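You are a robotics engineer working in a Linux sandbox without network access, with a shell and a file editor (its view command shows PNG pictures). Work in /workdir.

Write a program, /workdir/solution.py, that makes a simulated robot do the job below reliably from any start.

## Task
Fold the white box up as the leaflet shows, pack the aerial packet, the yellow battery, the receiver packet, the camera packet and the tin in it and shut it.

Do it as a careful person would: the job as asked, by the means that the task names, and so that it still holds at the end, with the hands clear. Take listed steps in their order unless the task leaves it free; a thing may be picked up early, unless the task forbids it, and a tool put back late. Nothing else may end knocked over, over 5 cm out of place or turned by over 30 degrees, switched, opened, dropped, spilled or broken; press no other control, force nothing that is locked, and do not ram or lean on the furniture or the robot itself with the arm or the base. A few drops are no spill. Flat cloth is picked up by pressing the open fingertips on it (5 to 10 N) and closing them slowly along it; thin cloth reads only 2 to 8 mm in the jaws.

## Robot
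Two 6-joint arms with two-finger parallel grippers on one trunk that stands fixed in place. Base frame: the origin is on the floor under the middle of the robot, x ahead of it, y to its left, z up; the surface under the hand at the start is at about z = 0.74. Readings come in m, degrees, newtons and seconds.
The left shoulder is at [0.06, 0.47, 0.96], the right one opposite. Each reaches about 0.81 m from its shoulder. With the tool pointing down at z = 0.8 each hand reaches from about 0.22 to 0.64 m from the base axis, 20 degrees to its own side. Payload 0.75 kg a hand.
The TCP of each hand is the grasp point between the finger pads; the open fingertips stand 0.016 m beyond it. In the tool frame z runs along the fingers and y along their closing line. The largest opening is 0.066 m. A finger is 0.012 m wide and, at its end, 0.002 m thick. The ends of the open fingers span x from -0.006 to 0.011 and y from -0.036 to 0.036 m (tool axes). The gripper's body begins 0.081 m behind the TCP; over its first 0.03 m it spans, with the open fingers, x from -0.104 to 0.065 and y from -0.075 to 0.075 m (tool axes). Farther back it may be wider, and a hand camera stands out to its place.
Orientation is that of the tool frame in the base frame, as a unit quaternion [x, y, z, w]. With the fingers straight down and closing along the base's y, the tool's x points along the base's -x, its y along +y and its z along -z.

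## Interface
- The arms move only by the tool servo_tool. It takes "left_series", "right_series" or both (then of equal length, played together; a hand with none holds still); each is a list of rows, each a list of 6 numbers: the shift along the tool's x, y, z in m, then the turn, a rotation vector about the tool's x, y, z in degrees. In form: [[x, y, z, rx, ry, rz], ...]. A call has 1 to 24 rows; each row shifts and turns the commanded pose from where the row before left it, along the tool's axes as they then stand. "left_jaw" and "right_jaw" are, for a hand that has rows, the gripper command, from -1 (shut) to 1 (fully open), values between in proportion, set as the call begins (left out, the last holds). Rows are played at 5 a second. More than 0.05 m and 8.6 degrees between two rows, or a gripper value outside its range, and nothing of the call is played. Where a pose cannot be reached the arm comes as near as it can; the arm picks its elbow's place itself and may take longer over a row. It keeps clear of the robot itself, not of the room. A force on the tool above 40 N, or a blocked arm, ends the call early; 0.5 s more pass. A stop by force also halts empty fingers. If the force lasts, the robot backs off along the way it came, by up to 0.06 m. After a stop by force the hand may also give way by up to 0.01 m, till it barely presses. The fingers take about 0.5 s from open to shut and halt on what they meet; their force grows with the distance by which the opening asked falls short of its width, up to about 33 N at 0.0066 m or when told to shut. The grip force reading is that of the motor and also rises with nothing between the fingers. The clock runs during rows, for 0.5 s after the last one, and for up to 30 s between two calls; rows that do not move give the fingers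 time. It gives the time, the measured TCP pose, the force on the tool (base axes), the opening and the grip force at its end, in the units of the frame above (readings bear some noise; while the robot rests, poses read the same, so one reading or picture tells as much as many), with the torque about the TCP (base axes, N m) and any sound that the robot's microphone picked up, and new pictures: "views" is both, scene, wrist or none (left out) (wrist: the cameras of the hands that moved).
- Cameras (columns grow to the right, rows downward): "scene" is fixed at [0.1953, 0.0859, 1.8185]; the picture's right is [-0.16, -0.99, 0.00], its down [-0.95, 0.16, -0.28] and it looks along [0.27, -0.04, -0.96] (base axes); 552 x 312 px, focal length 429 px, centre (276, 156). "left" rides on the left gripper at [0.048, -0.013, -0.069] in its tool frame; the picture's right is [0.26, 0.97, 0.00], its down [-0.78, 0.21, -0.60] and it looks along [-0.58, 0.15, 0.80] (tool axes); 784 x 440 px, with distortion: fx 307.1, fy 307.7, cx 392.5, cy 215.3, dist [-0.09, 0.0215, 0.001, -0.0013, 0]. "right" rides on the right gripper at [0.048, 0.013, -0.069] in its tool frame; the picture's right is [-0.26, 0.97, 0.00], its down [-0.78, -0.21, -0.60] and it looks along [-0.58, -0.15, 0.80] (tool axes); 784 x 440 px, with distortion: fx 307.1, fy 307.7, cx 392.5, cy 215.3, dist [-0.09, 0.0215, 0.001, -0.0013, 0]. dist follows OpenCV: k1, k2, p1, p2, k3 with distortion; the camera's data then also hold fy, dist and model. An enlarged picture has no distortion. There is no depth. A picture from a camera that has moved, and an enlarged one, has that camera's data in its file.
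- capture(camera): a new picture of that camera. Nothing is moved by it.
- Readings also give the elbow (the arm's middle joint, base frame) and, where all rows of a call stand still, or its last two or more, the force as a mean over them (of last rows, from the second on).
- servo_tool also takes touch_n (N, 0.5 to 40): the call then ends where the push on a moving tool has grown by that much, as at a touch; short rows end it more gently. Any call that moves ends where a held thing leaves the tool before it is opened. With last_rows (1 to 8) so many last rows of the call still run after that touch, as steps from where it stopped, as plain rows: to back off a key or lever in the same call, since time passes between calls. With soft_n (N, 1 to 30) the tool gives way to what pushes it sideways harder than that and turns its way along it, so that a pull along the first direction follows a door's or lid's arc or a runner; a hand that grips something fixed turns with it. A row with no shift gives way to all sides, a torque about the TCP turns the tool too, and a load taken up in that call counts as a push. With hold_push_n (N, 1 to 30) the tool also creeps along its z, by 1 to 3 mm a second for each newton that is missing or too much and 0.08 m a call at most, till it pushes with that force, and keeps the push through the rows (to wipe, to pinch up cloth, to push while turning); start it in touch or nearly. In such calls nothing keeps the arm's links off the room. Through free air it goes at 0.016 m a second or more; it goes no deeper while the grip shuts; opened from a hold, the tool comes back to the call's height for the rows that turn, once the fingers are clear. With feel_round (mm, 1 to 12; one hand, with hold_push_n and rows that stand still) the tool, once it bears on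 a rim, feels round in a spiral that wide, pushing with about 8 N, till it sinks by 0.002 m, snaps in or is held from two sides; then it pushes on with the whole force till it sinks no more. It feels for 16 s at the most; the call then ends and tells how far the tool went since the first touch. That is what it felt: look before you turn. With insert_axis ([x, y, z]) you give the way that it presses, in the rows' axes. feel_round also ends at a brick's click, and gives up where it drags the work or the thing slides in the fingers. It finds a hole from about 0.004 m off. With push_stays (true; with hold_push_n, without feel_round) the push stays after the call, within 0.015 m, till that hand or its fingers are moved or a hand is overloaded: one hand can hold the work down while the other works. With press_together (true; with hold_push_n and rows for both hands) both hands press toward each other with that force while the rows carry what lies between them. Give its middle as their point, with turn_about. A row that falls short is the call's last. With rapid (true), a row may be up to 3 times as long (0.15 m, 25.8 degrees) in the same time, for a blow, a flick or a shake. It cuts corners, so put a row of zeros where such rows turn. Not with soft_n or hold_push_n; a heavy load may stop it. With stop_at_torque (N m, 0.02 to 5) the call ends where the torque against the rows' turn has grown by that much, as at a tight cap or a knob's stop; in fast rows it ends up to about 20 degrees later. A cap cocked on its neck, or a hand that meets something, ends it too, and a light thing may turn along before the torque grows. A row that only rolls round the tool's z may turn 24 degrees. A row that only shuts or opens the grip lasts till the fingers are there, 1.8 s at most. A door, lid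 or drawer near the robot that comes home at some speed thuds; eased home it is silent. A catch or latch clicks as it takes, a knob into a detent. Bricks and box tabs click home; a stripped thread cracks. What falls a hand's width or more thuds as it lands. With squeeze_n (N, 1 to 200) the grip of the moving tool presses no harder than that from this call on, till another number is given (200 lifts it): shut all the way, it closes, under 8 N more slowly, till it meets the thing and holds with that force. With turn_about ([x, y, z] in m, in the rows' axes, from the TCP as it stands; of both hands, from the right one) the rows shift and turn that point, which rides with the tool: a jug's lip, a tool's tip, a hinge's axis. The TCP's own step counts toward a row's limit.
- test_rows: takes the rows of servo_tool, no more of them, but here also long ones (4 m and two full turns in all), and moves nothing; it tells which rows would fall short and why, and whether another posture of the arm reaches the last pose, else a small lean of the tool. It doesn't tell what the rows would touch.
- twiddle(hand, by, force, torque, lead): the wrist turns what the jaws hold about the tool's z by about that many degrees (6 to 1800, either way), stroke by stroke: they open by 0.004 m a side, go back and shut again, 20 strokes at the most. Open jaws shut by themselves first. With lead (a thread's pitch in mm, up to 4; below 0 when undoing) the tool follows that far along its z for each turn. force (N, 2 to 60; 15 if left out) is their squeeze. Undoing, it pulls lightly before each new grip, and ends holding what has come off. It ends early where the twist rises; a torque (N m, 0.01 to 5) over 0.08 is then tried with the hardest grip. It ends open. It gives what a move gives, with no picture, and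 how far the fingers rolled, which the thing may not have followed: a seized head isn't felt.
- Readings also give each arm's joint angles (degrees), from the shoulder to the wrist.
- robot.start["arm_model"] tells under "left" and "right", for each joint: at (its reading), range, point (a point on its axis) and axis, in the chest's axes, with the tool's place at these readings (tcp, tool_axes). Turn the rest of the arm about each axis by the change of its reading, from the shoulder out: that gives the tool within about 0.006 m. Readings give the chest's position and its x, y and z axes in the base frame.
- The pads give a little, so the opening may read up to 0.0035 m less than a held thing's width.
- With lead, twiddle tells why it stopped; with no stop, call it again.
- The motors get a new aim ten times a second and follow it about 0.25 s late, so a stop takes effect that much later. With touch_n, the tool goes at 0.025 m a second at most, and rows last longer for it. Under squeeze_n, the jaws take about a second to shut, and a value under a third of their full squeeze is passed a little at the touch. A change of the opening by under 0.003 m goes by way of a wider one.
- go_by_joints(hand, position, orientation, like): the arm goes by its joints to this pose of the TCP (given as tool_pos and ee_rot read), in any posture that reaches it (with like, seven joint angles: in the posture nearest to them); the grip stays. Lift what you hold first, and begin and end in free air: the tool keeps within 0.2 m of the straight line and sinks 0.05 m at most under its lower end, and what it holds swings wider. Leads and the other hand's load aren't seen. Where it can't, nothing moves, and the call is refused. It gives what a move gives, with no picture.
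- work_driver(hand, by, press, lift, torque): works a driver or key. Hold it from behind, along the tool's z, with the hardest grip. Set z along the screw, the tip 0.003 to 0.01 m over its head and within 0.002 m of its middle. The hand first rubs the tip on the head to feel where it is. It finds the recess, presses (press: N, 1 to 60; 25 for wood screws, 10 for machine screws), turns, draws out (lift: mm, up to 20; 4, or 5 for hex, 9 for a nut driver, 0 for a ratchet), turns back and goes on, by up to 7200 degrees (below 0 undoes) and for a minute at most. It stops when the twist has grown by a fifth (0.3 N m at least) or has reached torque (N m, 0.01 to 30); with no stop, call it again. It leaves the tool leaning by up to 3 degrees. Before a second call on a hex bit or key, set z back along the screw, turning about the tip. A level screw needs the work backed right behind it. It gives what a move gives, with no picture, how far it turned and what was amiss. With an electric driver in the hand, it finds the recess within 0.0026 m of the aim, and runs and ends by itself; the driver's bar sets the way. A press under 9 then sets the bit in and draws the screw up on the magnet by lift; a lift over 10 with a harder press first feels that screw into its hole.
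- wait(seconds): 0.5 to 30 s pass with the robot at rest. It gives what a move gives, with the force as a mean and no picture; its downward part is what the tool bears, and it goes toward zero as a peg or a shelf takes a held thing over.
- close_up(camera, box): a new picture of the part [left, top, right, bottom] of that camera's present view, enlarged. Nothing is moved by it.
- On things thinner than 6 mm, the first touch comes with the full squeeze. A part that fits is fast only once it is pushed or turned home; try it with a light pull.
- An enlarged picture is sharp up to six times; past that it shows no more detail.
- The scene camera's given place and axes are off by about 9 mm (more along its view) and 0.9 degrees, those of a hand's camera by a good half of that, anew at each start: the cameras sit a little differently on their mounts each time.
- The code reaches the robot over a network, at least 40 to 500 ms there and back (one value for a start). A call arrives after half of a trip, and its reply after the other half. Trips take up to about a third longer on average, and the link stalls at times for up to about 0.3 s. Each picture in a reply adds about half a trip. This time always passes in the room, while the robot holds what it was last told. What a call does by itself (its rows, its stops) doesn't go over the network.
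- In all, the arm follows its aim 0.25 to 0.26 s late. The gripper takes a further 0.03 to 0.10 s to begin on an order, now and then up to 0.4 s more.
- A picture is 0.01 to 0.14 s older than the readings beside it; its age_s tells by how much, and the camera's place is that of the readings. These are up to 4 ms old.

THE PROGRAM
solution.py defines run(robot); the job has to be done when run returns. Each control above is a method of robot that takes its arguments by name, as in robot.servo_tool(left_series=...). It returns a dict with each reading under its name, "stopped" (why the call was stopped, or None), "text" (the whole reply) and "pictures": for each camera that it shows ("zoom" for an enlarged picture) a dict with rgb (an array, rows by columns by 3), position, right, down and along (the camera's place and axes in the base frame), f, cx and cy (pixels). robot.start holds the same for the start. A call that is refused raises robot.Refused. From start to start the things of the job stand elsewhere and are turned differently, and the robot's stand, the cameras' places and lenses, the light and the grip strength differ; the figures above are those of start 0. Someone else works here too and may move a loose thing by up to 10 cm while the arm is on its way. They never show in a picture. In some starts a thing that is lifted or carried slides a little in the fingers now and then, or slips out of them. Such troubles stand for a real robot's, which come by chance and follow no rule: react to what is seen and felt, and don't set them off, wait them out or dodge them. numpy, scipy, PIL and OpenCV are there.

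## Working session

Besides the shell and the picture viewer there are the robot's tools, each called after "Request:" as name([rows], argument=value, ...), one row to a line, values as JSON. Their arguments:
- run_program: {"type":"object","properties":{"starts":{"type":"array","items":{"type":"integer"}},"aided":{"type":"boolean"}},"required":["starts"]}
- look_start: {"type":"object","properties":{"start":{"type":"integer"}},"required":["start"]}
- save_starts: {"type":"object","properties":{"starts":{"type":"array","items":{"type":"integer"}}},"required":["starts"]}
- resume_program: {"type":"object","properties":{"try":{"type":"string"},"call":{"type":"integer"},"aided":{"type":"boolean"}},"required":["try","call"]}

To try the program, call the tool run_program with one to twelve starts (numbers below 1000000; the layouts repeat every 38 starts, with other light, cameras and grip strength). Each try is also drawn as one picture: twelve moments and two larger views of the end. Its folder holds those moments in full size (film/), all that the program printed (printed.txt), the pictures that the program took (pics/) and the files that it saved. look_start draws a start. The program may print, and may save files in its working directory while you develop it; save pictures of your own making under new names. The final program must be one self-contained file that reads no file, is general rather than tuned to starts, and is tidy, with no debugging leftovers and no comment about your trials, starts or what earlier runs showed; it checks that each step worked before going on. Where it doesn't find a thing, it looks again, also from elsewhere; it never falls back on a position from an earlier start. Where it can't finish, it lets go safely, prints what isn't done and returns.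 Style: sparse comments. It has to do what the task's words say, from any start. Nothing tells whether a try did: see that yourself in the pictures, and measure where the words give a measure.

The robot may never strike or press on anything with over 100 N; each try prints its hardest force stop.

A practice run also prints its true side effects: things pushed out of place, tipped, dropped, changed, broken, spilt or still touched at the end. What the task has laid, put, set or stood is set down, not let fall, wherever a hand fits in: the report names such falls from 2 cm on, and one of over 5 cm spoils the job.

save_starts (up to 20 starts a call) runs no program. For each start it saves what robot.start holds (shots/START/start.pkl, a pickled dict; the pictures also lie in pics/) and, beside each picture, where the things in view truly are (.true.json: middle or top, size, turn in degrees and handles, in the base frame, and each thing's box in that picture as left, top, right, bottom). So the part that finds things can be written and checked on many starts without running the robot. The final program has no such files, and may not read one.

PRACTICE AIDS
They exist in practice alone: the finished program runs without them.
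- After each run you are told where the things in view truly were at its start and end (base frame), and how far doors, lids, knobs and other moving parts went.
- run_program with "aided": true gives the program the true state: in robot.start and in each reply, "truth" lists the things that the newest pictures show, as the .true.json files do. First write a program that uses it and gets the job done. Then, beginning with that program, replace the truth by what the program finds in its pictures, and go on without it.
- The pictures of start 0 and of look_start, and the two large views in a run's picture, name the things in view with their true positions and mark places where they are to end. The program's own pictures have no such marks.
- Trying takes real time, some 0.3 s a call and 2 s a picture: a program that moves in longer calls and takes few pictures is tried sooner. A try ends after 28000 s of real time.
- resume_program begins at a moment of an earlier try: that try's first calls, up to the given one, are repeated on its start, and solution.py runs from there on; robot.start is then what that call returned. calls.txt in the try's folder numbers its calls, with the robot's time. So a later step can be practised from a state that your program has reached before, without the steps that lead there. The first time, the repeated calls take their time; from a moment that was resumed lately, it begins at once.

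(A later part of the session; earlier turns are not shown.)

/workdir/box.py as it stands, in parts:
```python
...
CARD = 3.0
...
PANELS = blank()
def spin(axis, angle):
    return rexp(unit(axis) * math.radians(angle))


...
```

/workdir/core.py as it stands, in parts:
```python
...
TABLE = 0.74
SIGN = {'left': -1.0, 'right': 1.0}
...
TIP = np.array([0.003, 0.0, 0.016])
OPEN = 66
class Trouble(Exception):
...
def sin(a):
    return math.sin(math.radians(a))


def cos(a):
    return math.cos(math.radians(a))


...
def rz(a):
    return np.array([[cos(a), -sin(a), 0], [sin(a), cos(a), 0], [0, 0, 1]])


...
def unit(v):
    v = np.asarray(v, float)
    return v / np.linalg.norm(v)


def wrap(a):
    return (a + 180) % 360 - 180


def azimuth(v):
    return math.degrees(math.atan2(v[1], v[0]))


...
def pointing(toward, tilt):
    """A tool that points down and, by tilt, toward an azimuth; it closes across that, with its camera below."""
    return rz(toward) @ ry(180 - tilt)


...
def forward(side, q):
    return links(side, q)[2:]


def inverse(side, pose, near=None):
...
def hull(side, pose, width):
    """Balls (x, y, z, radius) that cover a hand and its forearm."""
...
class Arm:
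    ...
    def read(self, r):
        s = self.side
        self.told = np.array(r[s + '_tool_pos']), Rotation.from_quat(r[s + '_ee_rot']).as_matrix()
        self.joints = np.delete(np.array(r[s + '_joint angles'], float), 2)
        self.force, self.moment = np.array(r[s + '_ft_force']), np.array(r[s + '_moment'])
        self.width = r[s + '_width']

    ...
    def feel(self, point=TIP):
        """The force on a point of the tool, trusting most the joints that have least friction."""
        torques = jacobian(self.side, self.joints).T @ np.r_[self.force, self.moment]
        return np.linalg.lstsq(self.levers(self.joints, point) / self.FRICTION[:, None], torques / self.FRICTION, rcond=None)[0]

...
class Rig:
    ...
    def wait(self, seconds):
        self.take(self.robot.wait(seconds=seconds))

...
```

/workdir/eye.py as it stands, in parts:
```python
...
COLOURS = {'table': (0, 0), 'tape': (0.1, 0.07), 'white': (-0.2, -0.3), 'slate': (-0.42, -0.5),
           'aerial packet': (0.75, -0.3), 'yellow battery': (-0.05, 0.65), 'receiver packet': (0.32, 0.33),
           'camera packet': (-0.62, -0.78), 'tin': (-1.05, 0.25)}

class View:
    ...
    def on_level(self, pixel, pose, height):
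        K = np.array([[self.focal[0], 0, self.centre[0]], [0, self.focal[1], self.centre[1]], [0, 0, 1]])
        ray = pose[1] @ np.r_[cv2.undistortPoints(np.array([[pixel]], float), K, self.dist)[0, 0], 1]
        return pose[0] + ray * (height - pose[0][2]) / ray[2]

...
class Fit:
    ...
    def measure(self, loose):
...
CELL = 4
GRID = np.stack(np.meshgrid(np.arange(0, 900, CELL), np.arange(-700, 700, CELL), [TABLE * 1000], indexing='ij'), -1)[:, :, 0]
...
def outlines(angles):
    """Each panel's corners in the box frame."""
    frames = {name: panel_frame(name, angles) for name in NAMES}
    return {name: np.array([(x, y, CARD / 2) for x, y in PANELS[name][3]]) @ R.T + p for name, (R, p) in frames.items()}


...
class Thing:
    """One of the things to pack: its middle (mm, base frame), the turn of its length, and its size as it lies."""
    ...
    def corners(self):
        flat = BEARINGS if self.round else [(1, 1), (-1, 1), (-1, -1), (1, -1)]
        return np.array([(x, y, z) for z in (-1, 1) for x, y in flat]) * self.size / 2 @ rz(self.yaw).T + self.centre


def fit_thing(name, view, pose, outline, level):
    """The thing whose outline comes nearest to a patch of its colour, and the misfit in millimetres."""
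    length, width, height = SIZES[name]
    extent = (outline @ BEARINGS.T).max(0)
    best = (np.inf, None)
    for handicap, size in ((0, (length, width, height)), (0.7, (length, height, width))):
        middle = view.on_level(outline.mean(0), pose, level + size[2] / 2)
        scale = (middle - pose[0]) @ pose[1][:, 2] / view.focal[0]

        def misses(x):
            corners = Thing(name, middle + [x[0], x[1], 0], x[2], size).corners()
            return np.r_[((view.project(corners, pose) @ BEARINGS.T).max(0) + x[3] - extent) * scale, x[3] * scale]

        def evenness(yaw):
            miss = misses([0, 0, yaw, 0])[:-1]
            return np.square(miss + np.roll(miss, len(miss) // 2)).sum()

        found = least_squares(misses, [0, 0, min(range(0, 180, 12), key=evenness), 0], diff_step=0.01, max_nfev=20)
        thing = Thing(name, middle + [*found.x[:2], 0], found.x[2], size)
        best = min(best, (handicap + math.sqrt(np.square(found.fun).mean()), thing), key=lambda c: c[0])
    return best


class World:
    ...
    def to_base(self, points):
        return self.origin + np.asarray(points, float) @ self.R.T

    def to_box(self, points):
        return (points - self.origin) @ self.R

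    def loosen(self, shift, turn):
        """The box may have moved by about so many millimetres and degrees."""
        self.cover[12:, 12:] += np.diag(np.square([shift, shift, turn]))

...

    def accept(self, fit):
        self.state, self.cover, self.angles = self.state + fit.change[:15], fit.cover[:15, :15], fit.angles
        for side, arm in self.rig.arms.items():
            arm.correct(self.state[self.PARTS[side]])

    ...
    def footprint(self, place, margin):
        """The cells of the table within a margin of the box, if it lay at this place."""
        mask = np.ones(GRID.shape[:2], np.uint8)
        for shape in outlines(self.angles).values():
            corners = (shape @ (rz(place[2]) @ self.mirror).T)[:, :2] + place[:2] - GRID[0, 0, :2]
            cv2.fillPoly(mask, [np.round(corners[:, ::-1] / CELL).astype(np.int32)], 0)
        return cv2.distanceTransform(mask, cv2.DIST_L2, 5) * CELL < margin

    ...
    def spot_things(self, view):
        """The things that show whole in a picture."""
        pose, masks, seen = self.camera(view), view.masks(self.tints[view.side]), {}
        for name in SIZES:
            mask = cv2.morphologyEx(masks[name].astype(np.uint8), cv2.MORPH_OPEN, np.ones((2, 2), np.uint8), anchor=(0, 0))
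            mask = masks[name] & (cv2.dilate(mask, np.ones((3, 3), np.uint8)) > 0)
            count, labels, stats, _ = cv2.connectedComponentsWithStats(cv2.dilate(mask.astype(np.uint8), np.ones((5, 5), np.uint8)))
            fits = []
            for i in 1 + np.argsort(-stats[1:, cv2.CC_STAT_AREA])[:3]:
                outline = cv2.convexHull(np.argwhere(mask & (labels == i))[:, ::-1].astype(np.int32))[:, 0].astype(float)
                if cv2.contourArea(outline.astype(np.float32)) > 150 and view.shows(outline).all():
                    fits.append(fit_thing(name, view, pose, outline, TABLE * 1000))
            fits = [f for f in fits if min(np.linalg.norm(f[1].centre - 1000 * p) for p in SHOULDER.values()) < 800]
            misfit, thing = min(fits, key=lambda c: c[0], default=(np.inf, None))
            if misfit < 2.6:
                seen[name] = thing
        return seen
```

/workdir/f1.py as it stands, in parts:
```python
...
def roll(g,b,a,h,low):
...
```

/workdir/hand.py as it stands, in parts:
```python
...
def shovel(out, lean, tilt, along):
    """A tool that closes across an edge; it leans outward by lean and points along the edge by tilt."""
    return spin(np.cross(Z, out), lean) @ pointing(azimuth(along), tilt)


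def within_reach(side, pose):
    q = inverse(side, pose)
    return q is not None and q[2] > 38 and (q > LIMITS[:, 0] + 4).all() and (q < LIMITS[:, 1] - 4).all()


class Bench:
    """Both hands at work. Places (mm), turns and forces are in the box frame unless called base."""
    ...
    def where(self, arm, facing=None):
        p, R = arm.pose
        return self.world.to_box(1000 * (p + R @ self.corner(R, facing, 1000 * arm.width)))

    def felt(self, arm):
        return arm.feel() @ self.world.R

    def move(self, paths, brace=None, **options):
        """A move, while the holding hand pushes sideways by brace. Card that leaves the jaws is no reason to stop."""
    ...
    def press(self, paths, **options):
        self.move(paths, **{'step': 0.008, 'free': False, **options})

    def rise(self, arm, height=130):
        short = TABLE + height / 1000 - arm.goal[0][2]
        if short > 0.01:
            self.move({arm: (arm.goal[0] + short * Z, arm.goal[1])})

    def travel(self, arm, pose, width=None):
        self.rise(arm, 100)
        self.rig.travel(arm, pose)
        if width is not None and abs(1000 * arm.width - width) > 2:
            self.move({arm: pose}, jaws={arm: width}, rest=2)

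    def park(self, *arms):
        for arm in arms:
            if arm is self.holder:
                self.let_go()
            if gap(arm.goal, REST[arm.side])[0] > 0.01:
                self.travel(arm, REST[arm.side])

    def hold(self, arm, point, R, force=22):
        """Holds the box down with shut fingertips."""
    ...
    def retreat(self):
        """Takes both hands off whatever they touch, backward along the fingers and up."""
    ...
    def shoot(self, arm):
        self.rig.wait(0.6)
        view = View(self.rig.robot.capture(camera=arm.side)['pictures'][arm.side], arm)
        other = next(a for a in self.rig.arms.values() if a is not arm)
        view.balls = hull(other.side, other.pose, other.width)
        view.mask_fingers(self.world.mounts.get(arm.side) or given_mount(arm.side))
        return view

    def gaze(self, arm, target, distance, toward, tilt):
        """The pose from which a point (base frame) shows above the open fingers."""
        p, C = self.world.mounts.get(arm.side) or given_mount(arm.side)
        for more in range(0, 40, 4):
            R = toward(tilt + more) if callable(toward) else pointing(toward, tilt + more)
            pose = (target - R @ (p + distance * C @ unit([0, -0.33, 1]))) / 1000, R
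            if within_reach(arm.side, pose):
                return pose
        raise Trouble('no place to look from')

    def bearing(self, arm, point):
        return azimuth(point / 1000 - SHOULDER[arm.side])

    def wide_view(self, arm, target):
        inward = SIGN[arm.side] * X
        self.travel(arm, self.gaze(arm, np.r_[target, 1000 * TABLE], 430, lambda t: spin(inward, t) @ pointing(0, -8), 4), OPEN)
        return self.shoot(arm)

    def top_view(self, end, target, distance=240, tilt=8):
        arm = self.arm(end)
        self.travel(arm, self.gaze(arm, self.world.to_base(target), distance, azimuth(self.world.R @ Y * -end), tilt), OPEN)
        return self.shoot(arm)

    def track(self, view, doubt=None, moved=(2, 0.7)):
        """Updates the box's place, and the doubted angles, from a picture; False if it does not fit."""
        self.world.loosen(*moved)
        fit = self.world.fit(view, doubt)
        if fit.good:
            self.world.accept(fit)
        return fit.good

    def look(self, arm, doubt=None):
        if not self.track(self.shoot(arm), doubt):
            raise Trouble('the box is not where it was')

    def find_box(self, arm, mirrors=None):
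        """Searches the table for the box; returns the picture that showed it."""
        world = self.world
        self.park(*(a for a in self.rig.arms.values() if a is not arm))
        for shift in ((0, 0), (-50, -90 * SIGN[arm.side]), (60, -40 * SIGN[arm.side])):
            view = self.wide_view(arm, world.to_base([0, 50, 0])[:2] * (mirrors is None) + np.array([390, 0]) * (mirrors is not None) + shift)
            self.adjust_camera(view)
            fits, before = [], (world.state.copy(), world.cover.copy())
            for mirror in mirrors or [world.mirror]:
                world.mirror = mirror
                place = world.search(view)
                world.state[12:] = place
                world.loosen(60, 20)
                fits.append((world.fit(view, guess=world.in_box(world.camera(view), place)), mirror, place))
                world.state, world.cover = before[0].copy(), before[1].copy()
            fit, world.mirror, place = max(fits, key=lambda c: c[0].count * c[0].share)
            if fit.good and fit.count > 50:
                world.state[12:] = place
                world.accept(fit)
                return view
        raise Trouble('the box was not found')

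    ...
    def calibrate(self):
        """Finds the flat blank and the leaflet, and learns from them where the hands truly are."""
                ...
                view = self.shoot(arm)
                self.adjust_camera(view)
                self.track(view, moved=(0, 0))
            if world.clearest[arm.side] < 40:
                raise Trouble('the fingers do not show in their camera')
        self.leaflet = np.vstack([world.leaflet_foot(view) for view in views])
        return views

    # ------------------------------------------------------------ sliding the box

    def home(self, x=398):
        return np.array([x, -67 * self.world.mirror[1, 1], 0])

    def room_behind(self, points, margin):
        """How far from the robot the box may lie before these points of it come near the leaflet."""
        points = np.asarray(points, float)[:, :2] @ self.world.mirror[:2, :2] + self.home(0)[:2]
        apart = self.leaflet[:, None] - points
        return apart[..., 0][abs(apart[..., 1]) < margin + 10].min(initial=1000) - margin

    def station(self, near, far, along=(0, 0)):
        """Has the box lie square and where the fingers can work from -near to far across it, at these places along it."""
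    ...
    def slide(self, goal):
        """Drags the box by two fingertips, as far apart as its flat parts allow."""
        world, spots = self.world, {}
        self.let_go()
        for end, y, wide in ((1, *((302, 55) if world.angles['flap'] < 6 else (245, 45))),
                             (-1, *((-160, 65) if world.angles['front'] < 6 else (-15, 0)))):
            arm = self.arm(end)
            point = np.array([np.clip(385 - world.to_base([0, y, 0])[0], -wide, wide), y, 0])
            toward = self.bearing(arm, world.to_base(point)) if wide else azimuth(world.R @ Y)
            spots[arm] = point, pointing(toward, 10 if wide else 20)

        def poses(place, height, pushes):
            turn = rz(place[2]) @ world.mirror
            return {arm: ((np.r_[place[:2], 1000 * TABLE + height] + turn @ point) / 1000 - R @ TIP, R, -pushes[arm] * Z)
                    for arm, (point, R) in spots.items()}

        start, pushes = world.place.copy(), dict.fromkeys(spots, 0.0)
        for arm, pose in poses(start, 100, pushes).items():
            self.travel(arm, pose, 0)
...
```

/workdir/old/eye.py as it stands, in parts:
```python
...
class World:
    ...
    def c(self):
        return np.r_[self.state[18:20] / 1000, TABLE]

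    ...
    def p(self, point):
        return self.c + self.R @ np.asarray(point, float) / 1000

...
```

```bash
cd /workdir; python3 - <<'E'
s=open('hand.py').read()
s=s.replace("""            toward = self.bearing(arm, world.to_base(point)) if wide else azimuth(world.R @ Y)
            spots[arm] = point, pointing(toward, 10 if wide else 20)
""","""            spots[arm] = point, pointing(self.bearing(arm, world.to_base(point)), 10) if wide else pointing(azimuth(world.R @ -Y), -20)
""")
s=s.replace("R = toward(tilt + more) if callable(toward) else pointing(toward, tilt + more)","R = turn(more)")
s=s.replace("def gaze(self, arm, target, distance, toward, tilt):","def gaze(self, arm, target, distance, turn):")
s=s.replace('''"""The pose from which a point (base frame) shows above the open fingers."""''','''"""The pose from which a point (base frame) shows above the open fingers; turn(more) leans more to reach farther."""''')
s=s.replace("unit([0, -0.33, 1])","unit([0, -0.27, 1])")
s=s.replace("lambda t: spin(inward, t) @ pointing(0, -8), 4), OPEN)","lambda more: spin(inward, 4 + more) @ pointing(0, -14)), OPEN)")
s=s.replace("""        arm = self.arm(end)
        self.travel(arm, self.gaze(arm, self.world.to_base(target), distance, azimuth(self.world.R @ Y * -end), tilt), OPEN)
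""","""        arm, toward = self.arm(end), azimuth(self.world.R @ Y * -end)
        self.travel(arm, self.gaze(arm, self.world.to_base(target), distance, lambda more: pointing(toward, tilt + more)), OPEN)
""").replace("distance=240, tilt=8)","distance=240, tilt=0)")
s=s.replace("""        for shift in ((0, 0), (-50, -90 * SIGN[arm.side]), (60, -40 * SIGN[arm.side])):
            view = self.wide_view(arm, world.to_base([0, 50, 0])[:2] * (mirrors is None) + np.array([390, 0]) * (mirrors is not None) + shift)
""","""        for x, y in ((400, 0), (340, 90), (460, 40)):
            view = self.wide_view(arm, (x, -y * SIGN[arm.side]))
""")
s=s.replace("""    # ------------------------------------------------------------ sliding the box
""","""    def survey(self, end, target, *names):
        \"\"\"Measures the angles of these creases from above.\"\"\"
        for distance in (240, 300):
            view = self.top_view(end, target, distance)
            self.world.loosen(3, 1)
            fit = self.world.scan(view, names)
            if fit.good:
                return self.world.accept(fit)
            self.find_box(self.arm(end))
        raise Trouble('the folds could not be made out')

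    # ------------------------------------------------------------ sliding the box
""")
open('hand.py','w').write(s)
s=open('eye.py').read()
s=s.replace("""    def accept(self, fit):""","""    def scan(self, view, names):
        return self.fit(view, dict.fromkeys(names, 5))

    def accept(self, fit):""")
s=s.replace("""                    fits.append(fit_thing(name, view, pose, outline, TABLE * 1000))
""","""                    x, y, _ = self.to_box(view.on_level(outline.mean(0), pose, TABLE * 1000 + 12))
                    fits.append(fit_thing(name, view, pose, outline, TABLE * 1000 + CARD * (abs(x) < 100 and -80 < y < 280)))
""")
open('eye.py','w').write(s)
E
cat > fold.py <<'E'
from hand import *

# ---------------------------------------------------------------- folding
# Creases spring back, so each one is bent well past its angle.

SIDES = {1: 'far', -1: 'near'}
ENDS = {1: 'back', -1: 'front'}


def ray(angle):
    return np.array([cos(angle), sin(angle)])


class Lever:
    """Turns a panel with the pad of an open hand on its edge. Places and forces are (outward, up) from the crease."""

    def __init__(self, bench, end, name, crease, length, along, tilt, lean=8):
        self.bench, self.arm, self.name, self.length = bench, bench.arm(end), name, length
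        self.crease, self.out = np.array([*crease, 0.0]), PANELS[name][2]
        self.along, self.tilt, self.lean = along, tilt, lean
        self.pivot, self.aimed, self.turned, self.push = np.array([-1.5, 0.5]), 0, 0, 0

    def tip(self):
        tip = self.bench.where(self.arm, -self.out) - self.crease
        return np.array([tip @ self.out, tip[2]])

    def force(self):
        force = self.bench.felt(self.arm)
        return np.array([force @ self.out, force[2]])

    def pose(self, place, load=(0, 0), lean=None):
        R = shovel(self.out, lean or self.lean, self.tilt, self.along)
        return self.bench.pose(self.crease + place[0] * self.out + place[1] * Z, R, -self.out, load=load[0] * self.out + load[1] * Z)

    def arc(self, angle, push, drive, radius=None, lean=None):
        return self.pose(self.pivot + (radius or self.length) * ray(angle), drive * ray(angle + 90) - push * ray(angle), lean)

    def go(self, path, brace=0, **options):
        self.bench.press({self.arm: path}, brace=brace * self.out, **{'step': 0.005, **options})

    def hover(self, outside, height):
        self.bench.travel(self.arm, self.pose((self.length + outside, 110)), OPEN)
        self.go(self.pose((self.length + outside, height)), step=0.03, free=True)

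    def meet(self, angle=0, outside=0):
        """Sets the pad against the edge, as low as the table allows."""
        u, z = (self.length + 4) * ray(angle)
        self.go([self.pose((u + outside, z + 8)), self.pose((u, z + 6))], step=0.012, free=True)
        height = z + 4
        for _ in range(8):
            self.go(self.pose((u, height)))
            above = self.tip()[1] - z
            if above < 0.8 or above < 2.5 and self.force()[1] > 8:
                break
            height -= np.clip(above, 1, 2)
        self.pivot[1] = np.clip(above, -1, 1.5)
        self.go(self.arc(angle, 8, -3), 4)
        self.aimed = angle + 1

    def pry(self, wanted, angle):
        """Lifts the edge by friction, pushing on it with the wanted force; False if it slipped."""
        self.push, self.turned = 8, 0
        for _ in range(20):
            self.go(self.arc(self.aimed, self.push, 1), min(0.5 * self.push, 8))
            arm = self.tip() - self.pivot
            radius = np.linalg.norm(arm)
            if radius < self.length - 7.5:
                return False
            self.turned, pushed = azimuth(arm), self.force() @ arm / radius
            if self.turned > angle:
                return True
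            self.push += np.clip(0.6 * (wanted - pushed), -3, 4)
            self.aimed += 4 * (pushed > wanted - 3 or self.turned > 3)
        return False

    def leave(self):
        u, z = self.tip()
        self.go([self.pose((u + 3, z + 2)), self.pose((self.length + 8, z + 2)), self.pose((self.length + 6, z + 14))],
                step=0.01, free=True)

    def swing(self, top, deep, lay):
        """Carries the panel on to its top angle, while the pad slides onto its face."""
        def pose(angle):
            radius = self.length - deep * np.clip((angle - 40) / 35, 0, 1)
            return self.arc(angle, self.push * np.clip((75 - angle) / 40, 0, 1), 1 + angle / 40, radius, lean(angle))

        def lean(angle):
            return np.interp(angle, [60, top], [self.lean, lay])

        self.go([pose(angle) for angle in np.linspace(self.aimed + 4, top, 18)], 4, step=0.008)
        return [self.pose((self.length - deep) * ray(angle) + [0, 3], lean=lean(angle)) for angle in np.arange(top - 15, 55, -15)]

    def fold(self, top, dwell=0, push=15, deep=12, lay=25):
        """A first pry gives the crease a slight set, so that the pad gets a better hold for the second."""
        angles = self.bench.world.angles
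        self.hover(5, 30 + self.length * sin(min(angles[self.name], 60)))
        bent = angles[self.name] > 8
        for attempt in range(6):
            self.bench.look(self.arm, {self.name: 2})
            angle = angles[self.name]
            if angle > 40:
                self.aimed, self.push = angle - 30, 0
                break
            self.meet(max(0, angle - 8))
            if self.pry(10 if bent else push + attempt, max(20, angle + 5)) and bent:
                break
            bent |= self.turned > 13
            angles[self.name] = max(angle, 0.55 * (self.turned - 12))
            self.leave()
        else:
            raise Trouble(f'the {self.name} did not lift')
        back = self.swing(top, deep, lay)
        if dwell:
            self.bench.rig.wait(dwell)
        angles[self.name] = max(min(angle, top), 0.6 * top - 3)
        self.go(back + [self.pose((0.6 * self.length, 75)), self.pose((30, 110))], step=0.012, free=True)


def hold_floor(bench, end, y, force=22):
    bench.hold(bench.arm(end), (0, y), pointing(-80 * end, 42), force)


def hold_lid(bench, point):
    bench.hold(bench.arm(-1), point, pointing(68, 42), 24)


def fold_side(bench, s, top=140, dwell=20):
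    bench.station(*((0, 153) if s > 0 else (153, 0)), (-70, 0))
    hold_floor(bench, 1, 22, 24)
    Lever(bench, -1, SIDES[s] + ' side', (101.5 * s, -30), 48.2, Y, 35 if s > 0 else 12).fold(top, dwell)


def fold_ear(bench, s, end, gap):
    """One pad turns the ear in; then the other pinches it against the side, which the first one backs."""
    out, arm, name = s * X, bench.arm(end), f'{SIDES[s]} {ENDS[end]} ear'
    angles, tilt = bench.world.angles, 38 if s > 0 else 20

    def outer(x, y, z=14):
        return bench.pose([s * x, end * y, z], shovel(out, 6, tilt, -end * Y), -out)

    def inner(x, y, z=16, width=OPEN):
        return bench.pose([s * x, end * y, z], shovel(out, 0, tilt, -end * Y), out, width)

    bench.station(*((0, 132) if s > 0 else (128, 0)), (40 * end, 170 * end))
    hold_floor(bench, -end, -55 * end, 18)
    if angles[name] < 50:
        bench.travel(arm, outer(122, 120, 100), OPEN)
        bench.move({arm: outer(122, 120, 70)})
        bench.look(arm)
        bench.move({arm: outer(122, 120)}, step=0.02)
        bench.press({arm: [outer(*p) for p in ((100, 122), (80, 115), (66, 98), (61, 82))]}, step=0.01)
        bench.move({arm: [outer(60, 95), outer(70, 125), outer(75, 150)]}, step=0.015)
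        angles[name] = 55
    else:
        bench.travel(arm, inner(62, 145, 100), OPEN)
        bench.look(arm)
    bench.move({arm: inner(62, 145)}, step=0.02)
    bench.press({arm: [inner(62, 110), inner(60, 85)]}, step=0.01)
    bench.press({arm: [inner(60, 70, width=52), inner(60, 52, width=52)]}, jaws={arm: 52})
    for width, side in ((42, 103), (28, 102), (gap, 99), (28, 101), (42, 103)):
        bench.press({arm: inner(side - width, 50, width=width)}, jaws={arm: width}, step=0.004, rest=2)
    angles[name] = 88
    bench.move({arm: [inner(61, 75, width=42), inner(62, 98, width=42), inner(62, 105, 100, 42)]}, step=0.015)


class Roll:
    """Rolls the front wall over its ears and pinches the tabs into their slots. Places are (inward, up) from its crease."""

    def __init__(self, bench):
        self.bench, self.arm, self.load = bench, bench.arm(-1), np.zeros(2)

    def pose(self, place, lean, width=2, load=(0, 0)):
        return self.bench.pose([0, place[0] - 81.7, place[1]], shovel(-Y, lean, 0, X), -Y, max(width, 2), [0, *load])

    def tip(self):
        return self.bench.where(self.arm, -Y)[1:] + [81.7, 0]

    def step(self, place, lean, width, brace):
        for _ in range(3):
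            self.bench.press({self.arm: self.pose(place, lean, width, self.load)}, brace=-brace * Y, jaws={self.arm: width})
            miss = place - self.tip()
            self.load = np.clip(self.load + 0.6 * miss, -16, 16)
            if np.linalg.norm(miss) < 4 or np.linalg.norm(self.arm.force) > 28:
                return

    def pinch(self, height, lean, width):
        opening = 1000 * self.arm.width
        self.bench.press({self.arm: self.pose((opening - 1.5, height), lean, opening, (1, 0))},
                         jaws={self.arm: width}, step=0.004, turn=3, rest=3)

    def get_under(self):
        bench, arm, angles = self.bench, self.arm, self.bench.world.angles
        if angles['front'] > 35:
            bench.travel(arm, self.pose((-70, 130), 30), OPEN)
            bench.look(arm)
            bench.move({arm: self.pose((-60, 70), 45)}, jaws={arm: 0})
            return
        lever = Lever(bench, -1, 'front', (0, -81.7), 101, X, 0)
        lever.hover(5, 30 + 100 * sin(angles['front']))
        for attempt in range(3):
            bench.look(arm, {'front': 2})
            if angles['front'] > 9:
                break
            lever.meet()
            lifted = lever.pry(12 + attempt, 35)
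            angles['front'] = max(angles['front'], 0.5 * (lever.turned - 12))
            lever.leave()
            if lifted:
                break
        else:
            raise Trouble('the front wall did not lift')
        bench.move({arm: [self.pose((-125, 70), 30), self.pose((-125, 25), 45), self.pose((-110, 9), 45)]}, jaws={arm: 0}, step=0.02)
        bench.press({arm: [self.pose(78 * ray(180 - angle) + [0, 1.5], 45) for angle in (7, 20, 35, 50)]}, step=0.01)

    def run(self):
        bench, arm = self.bench, self.arm
        bench.station(0, 0)
        hold_floor(bench, 1, 45)
        self.get_under()
        bench.world.angles.update(front=60, rim=50, inner=10)
        for angle in (65, 80, 95):
            self.step(76 * ray(180 - angle) + [0, 1.5], 45, 56, 3)
        for angle in range(45, 151, 15):
            hinge = np.array([0, 49.4]) + 6.9 * ray(90 - min(90, 0.8 * angle))
            leading = hinge + np.interp(angle, [45, 90, 135, 170], [26, 38, 39, 40]) * ray(90 - angle) + 1.5 * ray(180 - angle)
            backing = np.array([np.interp(angle, [45, 60], [-9, -2.5]), np.interp(angle, [45, 90, 135, 180], [34, 28, 20, 10])])
            self.step(leading, azimuth(leading - backing), min(OPEN, np.linalg.norm(leading - backing)), 5)
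            if np.linalg.norm(arm.force) > 32:
                raise Trouble('the inner wall is stuck')
        clicks = bench.rig.clicks
        self.pinch(9, 0, 24)
        for height, lean in [(9, 0)] + [(9, -8), (9, 4)] * 4:
            self.pinch(height, lean, 0)
            if bench.rig.clicks > clicks + 1:
                bench.world.angles.update(front=90, rim=80, inner=100)
                break
        self.pinch(14, 0, 0)
        place = self.tip() + [8, 0]
        bench.press({arm: self.pose(place, 0, 28)}, jaws={arm: 28}, rest=3)
        bench.move({arm: self.pose(place + [0, 90], 0, 28)})


def fold_wing(bench, s, top=150, dwell=5):
    bench.station(*((0, 141) if s > 0 else (141, 0)), (205, 290))
    hold_lid(bench, (0, 200))
    Lever(bench, 1, SIDES[s] + ' wing', (97.1 * s, 245), 40.3, -Y, 35 if s > 0 else 12).fold(top, dwell, deep=10)


def fold_flap(bench, top=100):
    """The flap keeps some spring: that is what holds the lid shut."""
    bench.station(0, 0)
    hold_lid(bench, (-8, 213))
    Lever(bench, 1, 'flap', (25, 282.6), 40.2, X, 5, 14).fold(top, push=18, deep=10, lay=20)


class Lid:
    """Raises and shuts the lid. Places are (y, z) in the middle plane of the box."""

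    def __init__(self, bench):
        self.bench, self.rear, self.front = bench, bench.arm(1), bench.arm(-1)

    def behind(self, place, lean, width=0, load=(0, 0)):
        return self.bench.pose([0, *place], shovel(Y, lean, 0, X), -Y, width, [0, *load])

    def before(self, place, lean, width=0, load=(0, 0)):
        return self.bench.pose([0, *place], shovel(-Y, lean, 0, X), -Y, width, [0, *load])

    def free_spot(self):
        world = self.bench.world
        taken = np.vstack([world.to_box(thing.edges())[:, :2] for thing in world.things.values()])
        spots = np.array([(x, y) for x in range(-40, 41, 2) for y in range(-30, 1, 5)])
        room = np.linalg.norm((spots[:, None] - taken) * [1, 0.7], axis=2).min(1)
        room[[any(thing.covers(world.to_base([*spot, 0])) for thing in world.things.values()) for spot in spots]] = 0
        return spots[(np.minimum(room, 20) - 0.03 * abs(spots - [0, -20]).sum(1)).argmax()]

    def lift(self):
        """The lid's crease is the weaker one, so the back wall needs a finger of its own, wedged under the lid's hinge."""
        bench, rear, angles = self.bench, self.rear, self.bench.world.angles
        bench.station(0, 0)
        bench.survey(-1, [0, 0, 20])
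        bench.hold(self.front, self.free_spot(), pointing(-90, -20), 24)
        if angles['back'] + angles['lid'] < 20:
            lever = Lever(bench, 1, 'lid', (0, 129.6), 154.5, X, 0)
            lever.hover(36, 60 + 150 * sin(angles['lid']))
            bench.look(rear, {'lid': 1})
            lever.meet(max(0, angles['lid'] - 2), 30)
            if not lever.pry(10, 30):
                raise Trouble('the lid did not lift')
            lever.swing(70, 8, 15)
            angles['lid'] = 30
            lever.go([lever.pose(p, lean=12) for p in (146 * ray(55), 146 * ray(40), (165, 100), (175, 160))], step=0.02, free=True)
        else:
            bench.travel(rear, self.behind((340, 170), 20))
        bench.move({rear: [self.behind((320, 120), 40), self.behind((290, 58), 62)]}, jaws={rear: 0}, step=0.02)
        bench.press({rear: [self.behind(*p) for p in (((245, 58), 62), ((215, 108), 65), ((168, 138), 65), ((140, 46), 62),
                                                      ((141, 30), 52), ((140, 6), 47), ((121, 7), 47))]}, step=0.015)
        for angle in (25, 45, 60):
            load = 4.5 * np.array([-sin(angle), 0.5 * cos(angle)])
            pose = self.behind(37 * ray(angle) + [81.6, 1.5], np.interp(angle, [10, 50], [47, 60]), load=load)
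            bench.press({rear: pose}, brace=-0.6 * load[0] * Y)
        angles.update(back=27, lid=36)
        bench.move({rear: [self.behind((125, 18), 54), self.behind((150, 20), 54)]}, step=0.015)
        bench.park(self.front)

    def on_flap(self, lid, flap):
        hinge = np.array([80.6, 47.7]) + 153 * ray(90 + lid)
        return hinge + 26 * ray(90 + lid + flap) + 1.5 * ray(lid + flap)

    def shut(self):
        """The rear hand stands the back wall up and lays the lid over; a front fingertip tucks the flap in."""
        bench, rear, front = self.bench, self.rear, self.front
        bench.travel(front, self.before((-125, 110), 50), 0)
        bench.look(front, {'back': 5, 'lid': 5})
        bench.move({front: [self.before((-105, 42), 50), self.before((-84, 42), 50)]}, step=0.02)
        bench.move({rear: [self.behind((175, 30), 60), self.behind((185, 22), 72, OPEN)]}, jaws={rear: OPEN}, step=0.02)
        for place, lean, push in (((135, 18), 72, 0), ((120, 20), 73, 2), ((108, 24), 75, 4), ((96, 28), 77, 6), ((83, 31), 78, 6),
                                  ((83, 33), 55, 6), ((83, 34), 35, 6), ((87, 35), 35, 0)):
            bench.press({rear: self.behind(place, lean, OPEN, (-push, -2 * (lean < 50))),
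                         front: self.before((-84, 42), 50, load=(0.8 * push, 0))}, turn=4)
        bench.move({front: [self.before((-125, 44), 50), self.before((-120, 130), 63, 36), self.before(self.on_flap(56, 52), 63, 36)]},
                   jaws={front: 36}, step=0.02)
        for place, push, lean in ((self.on_flap(69, 52), 0, 35), (self.on_flap(69, 72), 3, 35), (self.on_flap(70, 88), 6, 34),
                                  (self.on_flap(71, 97), 8, 33), ((-66, 70), 11, 32), ((-66, 62), 11, 28), ((-66, 55), 11, 24)):
            bench.press({front: self.before(place, 63, 36, (push, -1 - 2 * (push > 10))),
                         rear: self.behind((85, 35), lean, OPEN, (-0.7 * push, -2))}, step=0.004, turn=4)
        bench.press({front: self.before((-74, 57), 63, 36), rear: self.behind((87, 34), 23, OPEN, (0, -4))}, step=0.004)
        bench.move({front: [self.before((-95, 70), 60, 36), self.before((-100, 110), 40)]}, step=0.015)
        bench.press({front: [self.before((-55, 95), 40), self.before((-55, 56), 40, load=(0, -4)), self.before((-55, 51), 40, load=(0, -10))]},
                    jaws={front: 0})
        bench.world.angles.update(back=88, lid=92, flap=88)
        bench.move({rear: [self.behind((95, 45), 19, OPEN), self.behind((100, 110), 19, OPEN)]}, step=0.015)
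        bench.move({front: [self.before((-55, 58), 40), self.before((-55, 120), 40)]}, step=0.01)
        bench.park(rear)
E
cat > pack.py <<'E'
from fold import *

# ---------------------------------------------------------------- the things

SLOTS = {'aerial packet': (-7, 0), 'yellow battery': (56, -25), 'receiver packet': (-56, -29), 'camera packet': (-56, 36),
         'tin': (56, 42)}


class Packer:
    """Finds, moves and packs the things. Places are in the base frame, in millimetres."""

    def __init__(self, bench):
        self.bench, self.world, self.things = bench, bench.world, bench.world.things

    def note(self, view):
        seen = self.world.spot_things(view)
        self.things.update(seen)
        return seen

    def search(self, names):
        """Looks over the table, from more and more places, till these things have shown."""
        bench, missing = self.bench, set(names)
        for x, y in ((430, 330), (430, 130), (540, 250), (340, 420), (520, 430), (330, 200), (620, 100)):
            for arm in sorted(bench.rig.arms.values(), key=lambda a: sum(SIGN[a.side] * self.things[k].centre[1]
                                                                         for k in missing if k in self.things)):
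                if missing:
                    bench.park(*(a for a in bench.rig.arms.values() if a is not arm))
                    missing -= set(self.note(bench.wide_view(arm, (x, -y * SIGN[arm.side]))))
        if missing:
            raise Trouble('not found: ' + ', '.join(missing))

    def close_look(self, arm, name, toward):
        bench, centre = self.bench, self.things[name].centre
        outward = np.cross(rz(bench.bearing(arm, centre)) @ X, Z)
        bench.park(*(a for a in bench.rig.arms.values() if a is not arm))
        bench.travel(arm, bench.gaze(arm, centre, 200, lambda more: spin(outward, more) @ pointing(toward, 0)), OPEN)
        view = bench.shoot(arm)
        if abs(self.world.to_box(centre)[:2]).max() < 100 and self.world.angles['front'] > 45:
            bench.track(view)
        return name in self.note(view)

    def obstacles(self, name):
        points = [thing.edges() for other, thing in self.things.items() if other != name]
        card = np.vstack([np.linspace(shape, np.roll(shape, 1, 0), 20).reshape(-1, 3) for shape in outlines(self.world.angles).values()])
        points += [self.world.to_base(card[card[:, 2] > 20])]
        points += [np.c_[self.bench.leaflet[::4] + [0.3 * h, 0], np.full(len(self.bench.leaflet[::4]), 1000 * TABLE + h)]
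                   for h in range(0, 260, 25)]
        return np.vstack(points)

    @staticmethod
    def grasp(centre, height, toward, tilt):
        R = pointing(toward, tilt)
        tip = centre + rz(toward) @ [8 * sin(tilt), 0, 6.5 - height / 2 + 5 * abs(sin(tilt))]
        return tip / 1000 - R @ TIP, R

    @staticmethod
    def cost(arm, pose, width, obstacles):
        if not within_reach(arm.side, pose) or not within_reach(arm.side, (pose[0] + 0.07 * Z, pose[1])):
            return np.inf
        q, balls = inverse(arm.side, pose), 1000 * hull(arm.side, pose, width / 1000)
        room = (np.linalg.norm(balls[:, None, :3] - obstacles, axis=2) - balls[:, 3:]).min()
        stand = (np.hypot(np.maximum(balls[:, 0] - 175, 0), np.maximum(balls[:, 2] - 835, 0)) - balls[:, 3]).min()
        if room < -7 or stand < 12:
            return np.inf
        return 3 * max(0, 6 - room) + max(0, 48 - q[2]) + 0.06 * abs(q[5]) + 0.05 * abs(q[3])

    def plan(self, name, places):
        """The cheapest way to take a thing to one of the places(arm, turn), each a cost, a point and the tool's azimuth."""
        thing, obstacles, best = self.things[name], self.obstacles(name), (np.inf, None)
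        turns = range(0, 360, 20) if thing.round else (0, 180) + (90, 270) * int(thing.size[0] < 56)
        for arm in self.bench.rig.arms.values():
            for turn in turns:
                width = thing.size[1 if turn % 180 == 0 else 0]
                for tilt in (0, 8, 16, 24, 32, -8):
                    take = self.grasp(thing.centre, thing.size[2], thing.yaw + turn, tilt)
                    first, opening = min((self.cost(arm, take, w, obstacles) + 0.4 * (OPEN - w) + 0.3 * abs(tilt), w)
                                         for w in np.minimum(OPEN, width + np.array([40, 22, 12])))
                    for extra, point, toward in places(arm, 0 if thing.round else turn) if first < best[0] else ():
                        if first + extra < best[0]:
                            put = self.grasp(point + thing.size[2] / 2 * Z, thing.size[2], toward, tilt)
                            total = first + extra + self.cost(arm, put, width + 6, obstacles)
                            best = min(best, (total, (arm, turn, take, opening, width, put, point, toward)), key=lambda c: c[0])
        return best[1]

    def carry(self, arm, pose, height):
        poses = [forward(arm.side, q) for q in np.linspace(arm.q, inverse(arm.side, (pose[0] + height * Z, pose[1])), 10)]
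        return self.bench.rig.move({arm: [(np.r_[p[:2], pose[0][2] + height], R) for p, R in poses[1:]]}, step=0.03)

    def lower(self, arm, pose):
        """Goes down to a pose, taking out the arm's error on the way; returns why it was stopped, or None."""
        for height in (0.026, 0.026, 0.006):
            stop = self.bench.rig.move({arm: (pose[0] + height * Z, pose[1])}, step=0.015)
            if stop:
                return stop
        for _ in range(2):
            stop = self.bench.rig.move({arm: pose}, step=0.004)
            if stop or arm.pose[0][2] < pose[0][2] + 0.001 or arm.feel()[2] > 6:
                return stop

    def transfer(self, name, places):
        """Looks at a thing closely, takes it and sets it down at one of the places; False if there is no way to."""
        bench, rig = self.bench, self.bench.rig
        for _ in range(4):
            plan = self.plan(name, places)
            if plan is None:
                return False
            before = self.things[name]
            if not self.close_look(plan[0], name, before.yaw + plan[1]):
                self.search([name])
            elif np.linalg.norm(self.things[name].centre - before.centre) < 30:
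                break
        plan = self.plan(name, places)
        if plan is None:
            return False
        arm, turn, take, opening, width, put, point, toward = plan
        thing, height = self.things[name], 0.064 if self.world.angles['front'] > 45 else 0.04
        bench.park(*(a for a in rig.arms.values() if a is not arm))
        rig.travel(arm, (take[0] + 0.075 * Z, take[1]))
        bench.move({arm: arm.goal}, jaws={arm: opening}, rest=2)
        stop = self.lower(arm, take) or rig.move({arm: take}, jaws={arm: 0}, rest=4, free=False)
        if stop or abs(1000 * arm.width - width + 1) > 5:
            raise Trouble(f'the {name} was not gripped')
        stop = rig.move({arm: (take[0] + height * Z, take[1])}, step=0.02) or self.carry(arm, put, height)
        stop = stop or self.lower(arm, put)
        if stop and 1000 * arm.width > width - 8:
            put, point, toward = take, thing.centre - thing.size[2] / 2 * Z, thing.yaw + turn
            rig.move({arm: (np.r_[arm.goal[0][:2], put[0][2] + height], arm.goal[1])}, step=0.02)
            self.carry(arm, put, height)
            self.lower(arm, put)
        elif 1000 * arm.width < width - 8:
            point = np.r_[1000 * arm.pose[0][:2], 1000 * TABLE]
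        self.things[name] = Thing(name, point + thing.size[2] / 2 * Z, toward - turn, thing.size)
        rig.move({arm: arm.goal}, jaws={arm: width + 7}, rest=3, free=False)
        bench.rise(arm, 110)
        if not self.close_look(arm, name, toward):
            self.search([name])
        return True

    def work_area(self):
        """The cells of the table that the blank and the fingers at its edges will need."""
        world, home = self.world, self.bench.home
        back = home(min(398, self.bench.room_behind([(153, -70), (153, 0), (150, 135), (150, -135)], 35)))
        area = np.any([world.footprint(place, 15) for place in np.linspace(world.place, back, 8)], axis=0)
        area |= world.footprint(back, 48) | world.footprint(home(402), 48)
        across, along = np.moveaxis((GRID[..., :2] - home()[:2]) @ world.mirror[:2, :2], -1, 0)
        return area | (abs(across + 15) < 70) & (along > -290) & (along < 365)

    def in_area(self, area, points):
        i, j = np.round((points[:, :2] - GRID[0, 0, :2]) / CELL).astype(int).T
        return area[np.clip(i, 0, area.shape[0] - 1), np.clip(j, 0, area.shape[1] - 1)].any()

    def table_places(self, name, area):
        """Free spots on either side where a thing may lie with its length toward the shoulder."""
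        thing, spots = self.things[name], {}
        others = np.vstack([other.edges() for other in self.things.values() if other is not thing])
        for arm in self.bench.rig.arms.values():
            found = []
            for x, y in ((x, y) for x in range(320, 530, 20) for y in range(260, 490, 20)):
                point = np.array([x, -y * SIGN[arm.side], 1000 * TABLE])
                for yaw in self.bench.bearing(arm, point) + np.array([0, -35, 35]):
                    edges = Thing(name, point, yaw, thing.size).edges()
                    room = np.linalg.norm(edges[:, None, :2] - others[:, :2], axis=2).min()
                    if room > 14 and edges[:, 0].min() > 280 and edges[:, 0].max() < 565 and abs(edges[:, 1]).max() < 505 \
                            and not self.in_area(area, edges):
                        found.append((max(0, 45 - room) + 0.03 * np.linalg.norm(point - thing.centre) + 0.05 * max(0, y - 420), point, yaw))
            spots[arm] = sorted(found, key=lambda c: c[0])[:12]
        return lambda arm, turn: [(cost, point, yaw + turn + flip) for cost, point, yaw in spots[arm] for flip in (0, 180)]

    def slot(self, name):
        x, y = SLOTS[name]
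        return np.array([x if name == 'aerial packet' else x * self.world.mirror[1, 1], y, CARD])

    def slot_places(self, name):
        return lambda arm, turn: [(0, self.world.to_base(self.slot(name)), self.world.place[2] + toward)
                                  for toward in (90, -90) if turn % 180 == 0]

    def inside(self, name):
        x, y, _ = self.world.to_box(self.things[name].corners()).T
        return abs(x).max() < 89 and y.min() > -67 and y.max() < 74

    def packed(self, name):
        thing = self.things[name]
        askew = 0 if thing.round else abs(wrap(2 * (thing.yaw - self.world.place[2] - 90))) / 2
        return self.inside(name) and np.linalg.norm((self.world.to_box(thing.centre) - self.slot(name))[:2]) < 10 and askew < 12

    def attempt(self, action):
        try:
            action()
        except Trouble as trouble:
            print('Trying again:', trouble)
            self.bench.retreat()

    def clear(self):
        """Lays aside the things that are in the way of the folding."""
        area = self.work_area()
        for _ in range(12):
            names = [name for name, thing in self.things.items() if self.in_area(area, thing.edges())]
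            if not names:
                return
            self.attempt(lambda: any(self.transfer(name, self.table_places(name, self.work_area_with_margin(area))) for name in names))
        raise Trouble('no room could be made for the folding')

    @staticmethod
    def work_area_with_margin(area):
        return cv2.dilate(area.astype(np.uint8), np.ones((5, 5), np.uint8)) > 0

    def pack_one(self, name):
        if not self.transfer(name, self.slot_places(name)):
            if not self.transfer(name, self.table_places(name, self.world.footprint(self.world.place, 45))):
                raise Trouble(f'the {name} cannot be reached')

    def pack(self):
        self.bench.park(*self.bench.rig.arms.values())
        self.bench.station(0, 0)
        tries = dict.fromkeys(SLOTS, 0)
        for _ in range(20):
            names = [name for name in SLOTS if not (self.packed(name) or tries[name] > 2 and self.inside(name))]
            if not names:
                self.bench.park(self.bench.arm(1))
                view = self.bench.top_view(-1, [0, 0, 20], 280)
                self.bench.track(view)
                self.search(set(SLOTS) - set(self.note(view)))
                if all(map(self.inside, SLOTS)):
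                    return
                continue
            name = min(names, key=lambda k: (tries[k] > 4, not self.inside(k)))
            tries[name] += 1
            self.attempt(lambda: self.pack_one(name))
        raise Trouble('not all things could be packed')
E
python3 - <<'E'
s=open('/workdir/eye.py').read()
s=s.replace("""

def fit_thing(""","""
    def edges(self):
        top = np.split(self.corners(), 2)[1]
        return top if self.round else np.linspace(top, np.roll(top, 1, 0), 10)[1:].reshape(-1, 3)

    def covers(self, point):
        return (abs((point - self.centre) @ rz(self.yaw))[:2] < self.size[:2] / 2).all()


def fit_thing(""")
s=s.replace("self.state, self.cover, self.angles = self.state + fit.change[:15], fit.cover[:15, :15], fit.angles","self.state, self.cover = self.state + fit.change[:15], fit.cover[:15, :15]\n        self.angles.update(fit.angles)")
open('/workdir/eye.py','w').write(s)
E
cat > main.py <<'E'
from pack import *

# ---------------------------------------------------------------- the job

class Job:
    def __init__(self, robot):
        self.bench = Bench(robot)
        self.packer = Packer(self.bench)
        self.angles = self.bench.world.angles

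    def ensure(self, done, act, measure, tries=4):
        """Acts and measures till the result is there."""
        for attempt in range(tries):
            if done():
                return
            try:
                act(attempt)
            except Trouble as trouble:
                print('Trying again:', trouble)
                self.bench.retreat()
            measure()
        if not done():
            raise Trouble('it would not stay')

    def find(self):
        for view in self.bench.calibrate():
            self.packer.note(view)
        self.packer.search(set(SLOTS) - set(self.packer.things))

    def sides(self):
        for s, side in SIDES.items():
            name = side + ' side'
            self.ensure(lambda: self.angles[name] > 70, lambda _: fold_side(self.bench, s),
                        lambda: self.bench.survey(-1, [60 * s, -50, 30], name))

    def ears(self):
        for end in (-1, 1):
            for s, side in SIDES.items():
                name = f'{side} {ENDS[end]} ear'
                self.ensure(lambda: self.angles[name] > 74, lambda attempt: fold_ear(self.bench, s, end, 16 - 3 * attempt),
                            lambda: self.bench.survey(end, [60 * s, 70 * end, 30], side + ' side', name))

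    def front(self):
        for s, side in SIDES.items():
            name = side + ' side'
            self.ensure(lambda: self.angles[name] > 78, lambda _: fold_side(self.bench, s, 92, 2),
                        lambda: self.bench.survey(-1, [60 * s, -50, 30], name))
        self.ensure(lambda: self.angles['front'] > 84 and self.angles['rim'] + self.angles['inner'] > 168,
                    lambda _: Roll(self.bench).run(), lambda: self.bench.survey(-1, [0, -70, 30], 'front', 'rim', 'inner'))

    def wings(self):
        for s, side in SIDES.items():
            name = side + ' wing'
            self.ensure(lambda: self.angles[name] > 82, lambda attempt: fold_wing(self.bench, s, 150 + 3 * attempt),
                        lambda: self.bench.survey(1, [60 * s, 230, 20], name))

    def flap(self):
        self.ensure(lambda: self.angles['flap'] > 42, lambda _: fold_flap(self.bench), lambda: self.bench.survey(1, [0, 280, 20], 'flap'))

    def lid(self):
        def act(_):
            lid = Lid(self.bench)
            if self.angles['back'] < 20:
                lid.lift()
            lid.shut()

        self.ensure(lambda: self.angles['back'] + self.angles['lid'] > 172, act,
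                    lambda: self.bench.survey(-1, [0, -20, 50], 'back', 'lid'), 1)

    def steps(self):
        return [('find the blank and the things', self.find), ('make room for the folding', self.packer.clear),
                ('fold the sides up', self.sides), ('turn the ears in', self.ears), ('lock the front wall', self.front),
                ('fold the wings up', self.wings), ('fold the flap up', self.flap), ('pack the things', self.packer.pack),
                ('shut the lid', self.lid)]


def run(robot):
    job = Job(robot)
    steps = job.steps()
    try:
        while steps:
            steps[0][1]()
            steps.pop(0)
        print('The box is folded, packed and shut.')
    except (Trouble, robot.Refused) as trouble:
        print(f'Stopped ({trouble}). Not done:', ', '.join(what for what, _ in steps))
    job.bench.retreat()
    job.bench.park(*job.bench.rig.arms.values())
E
```

```text
(no output)
```

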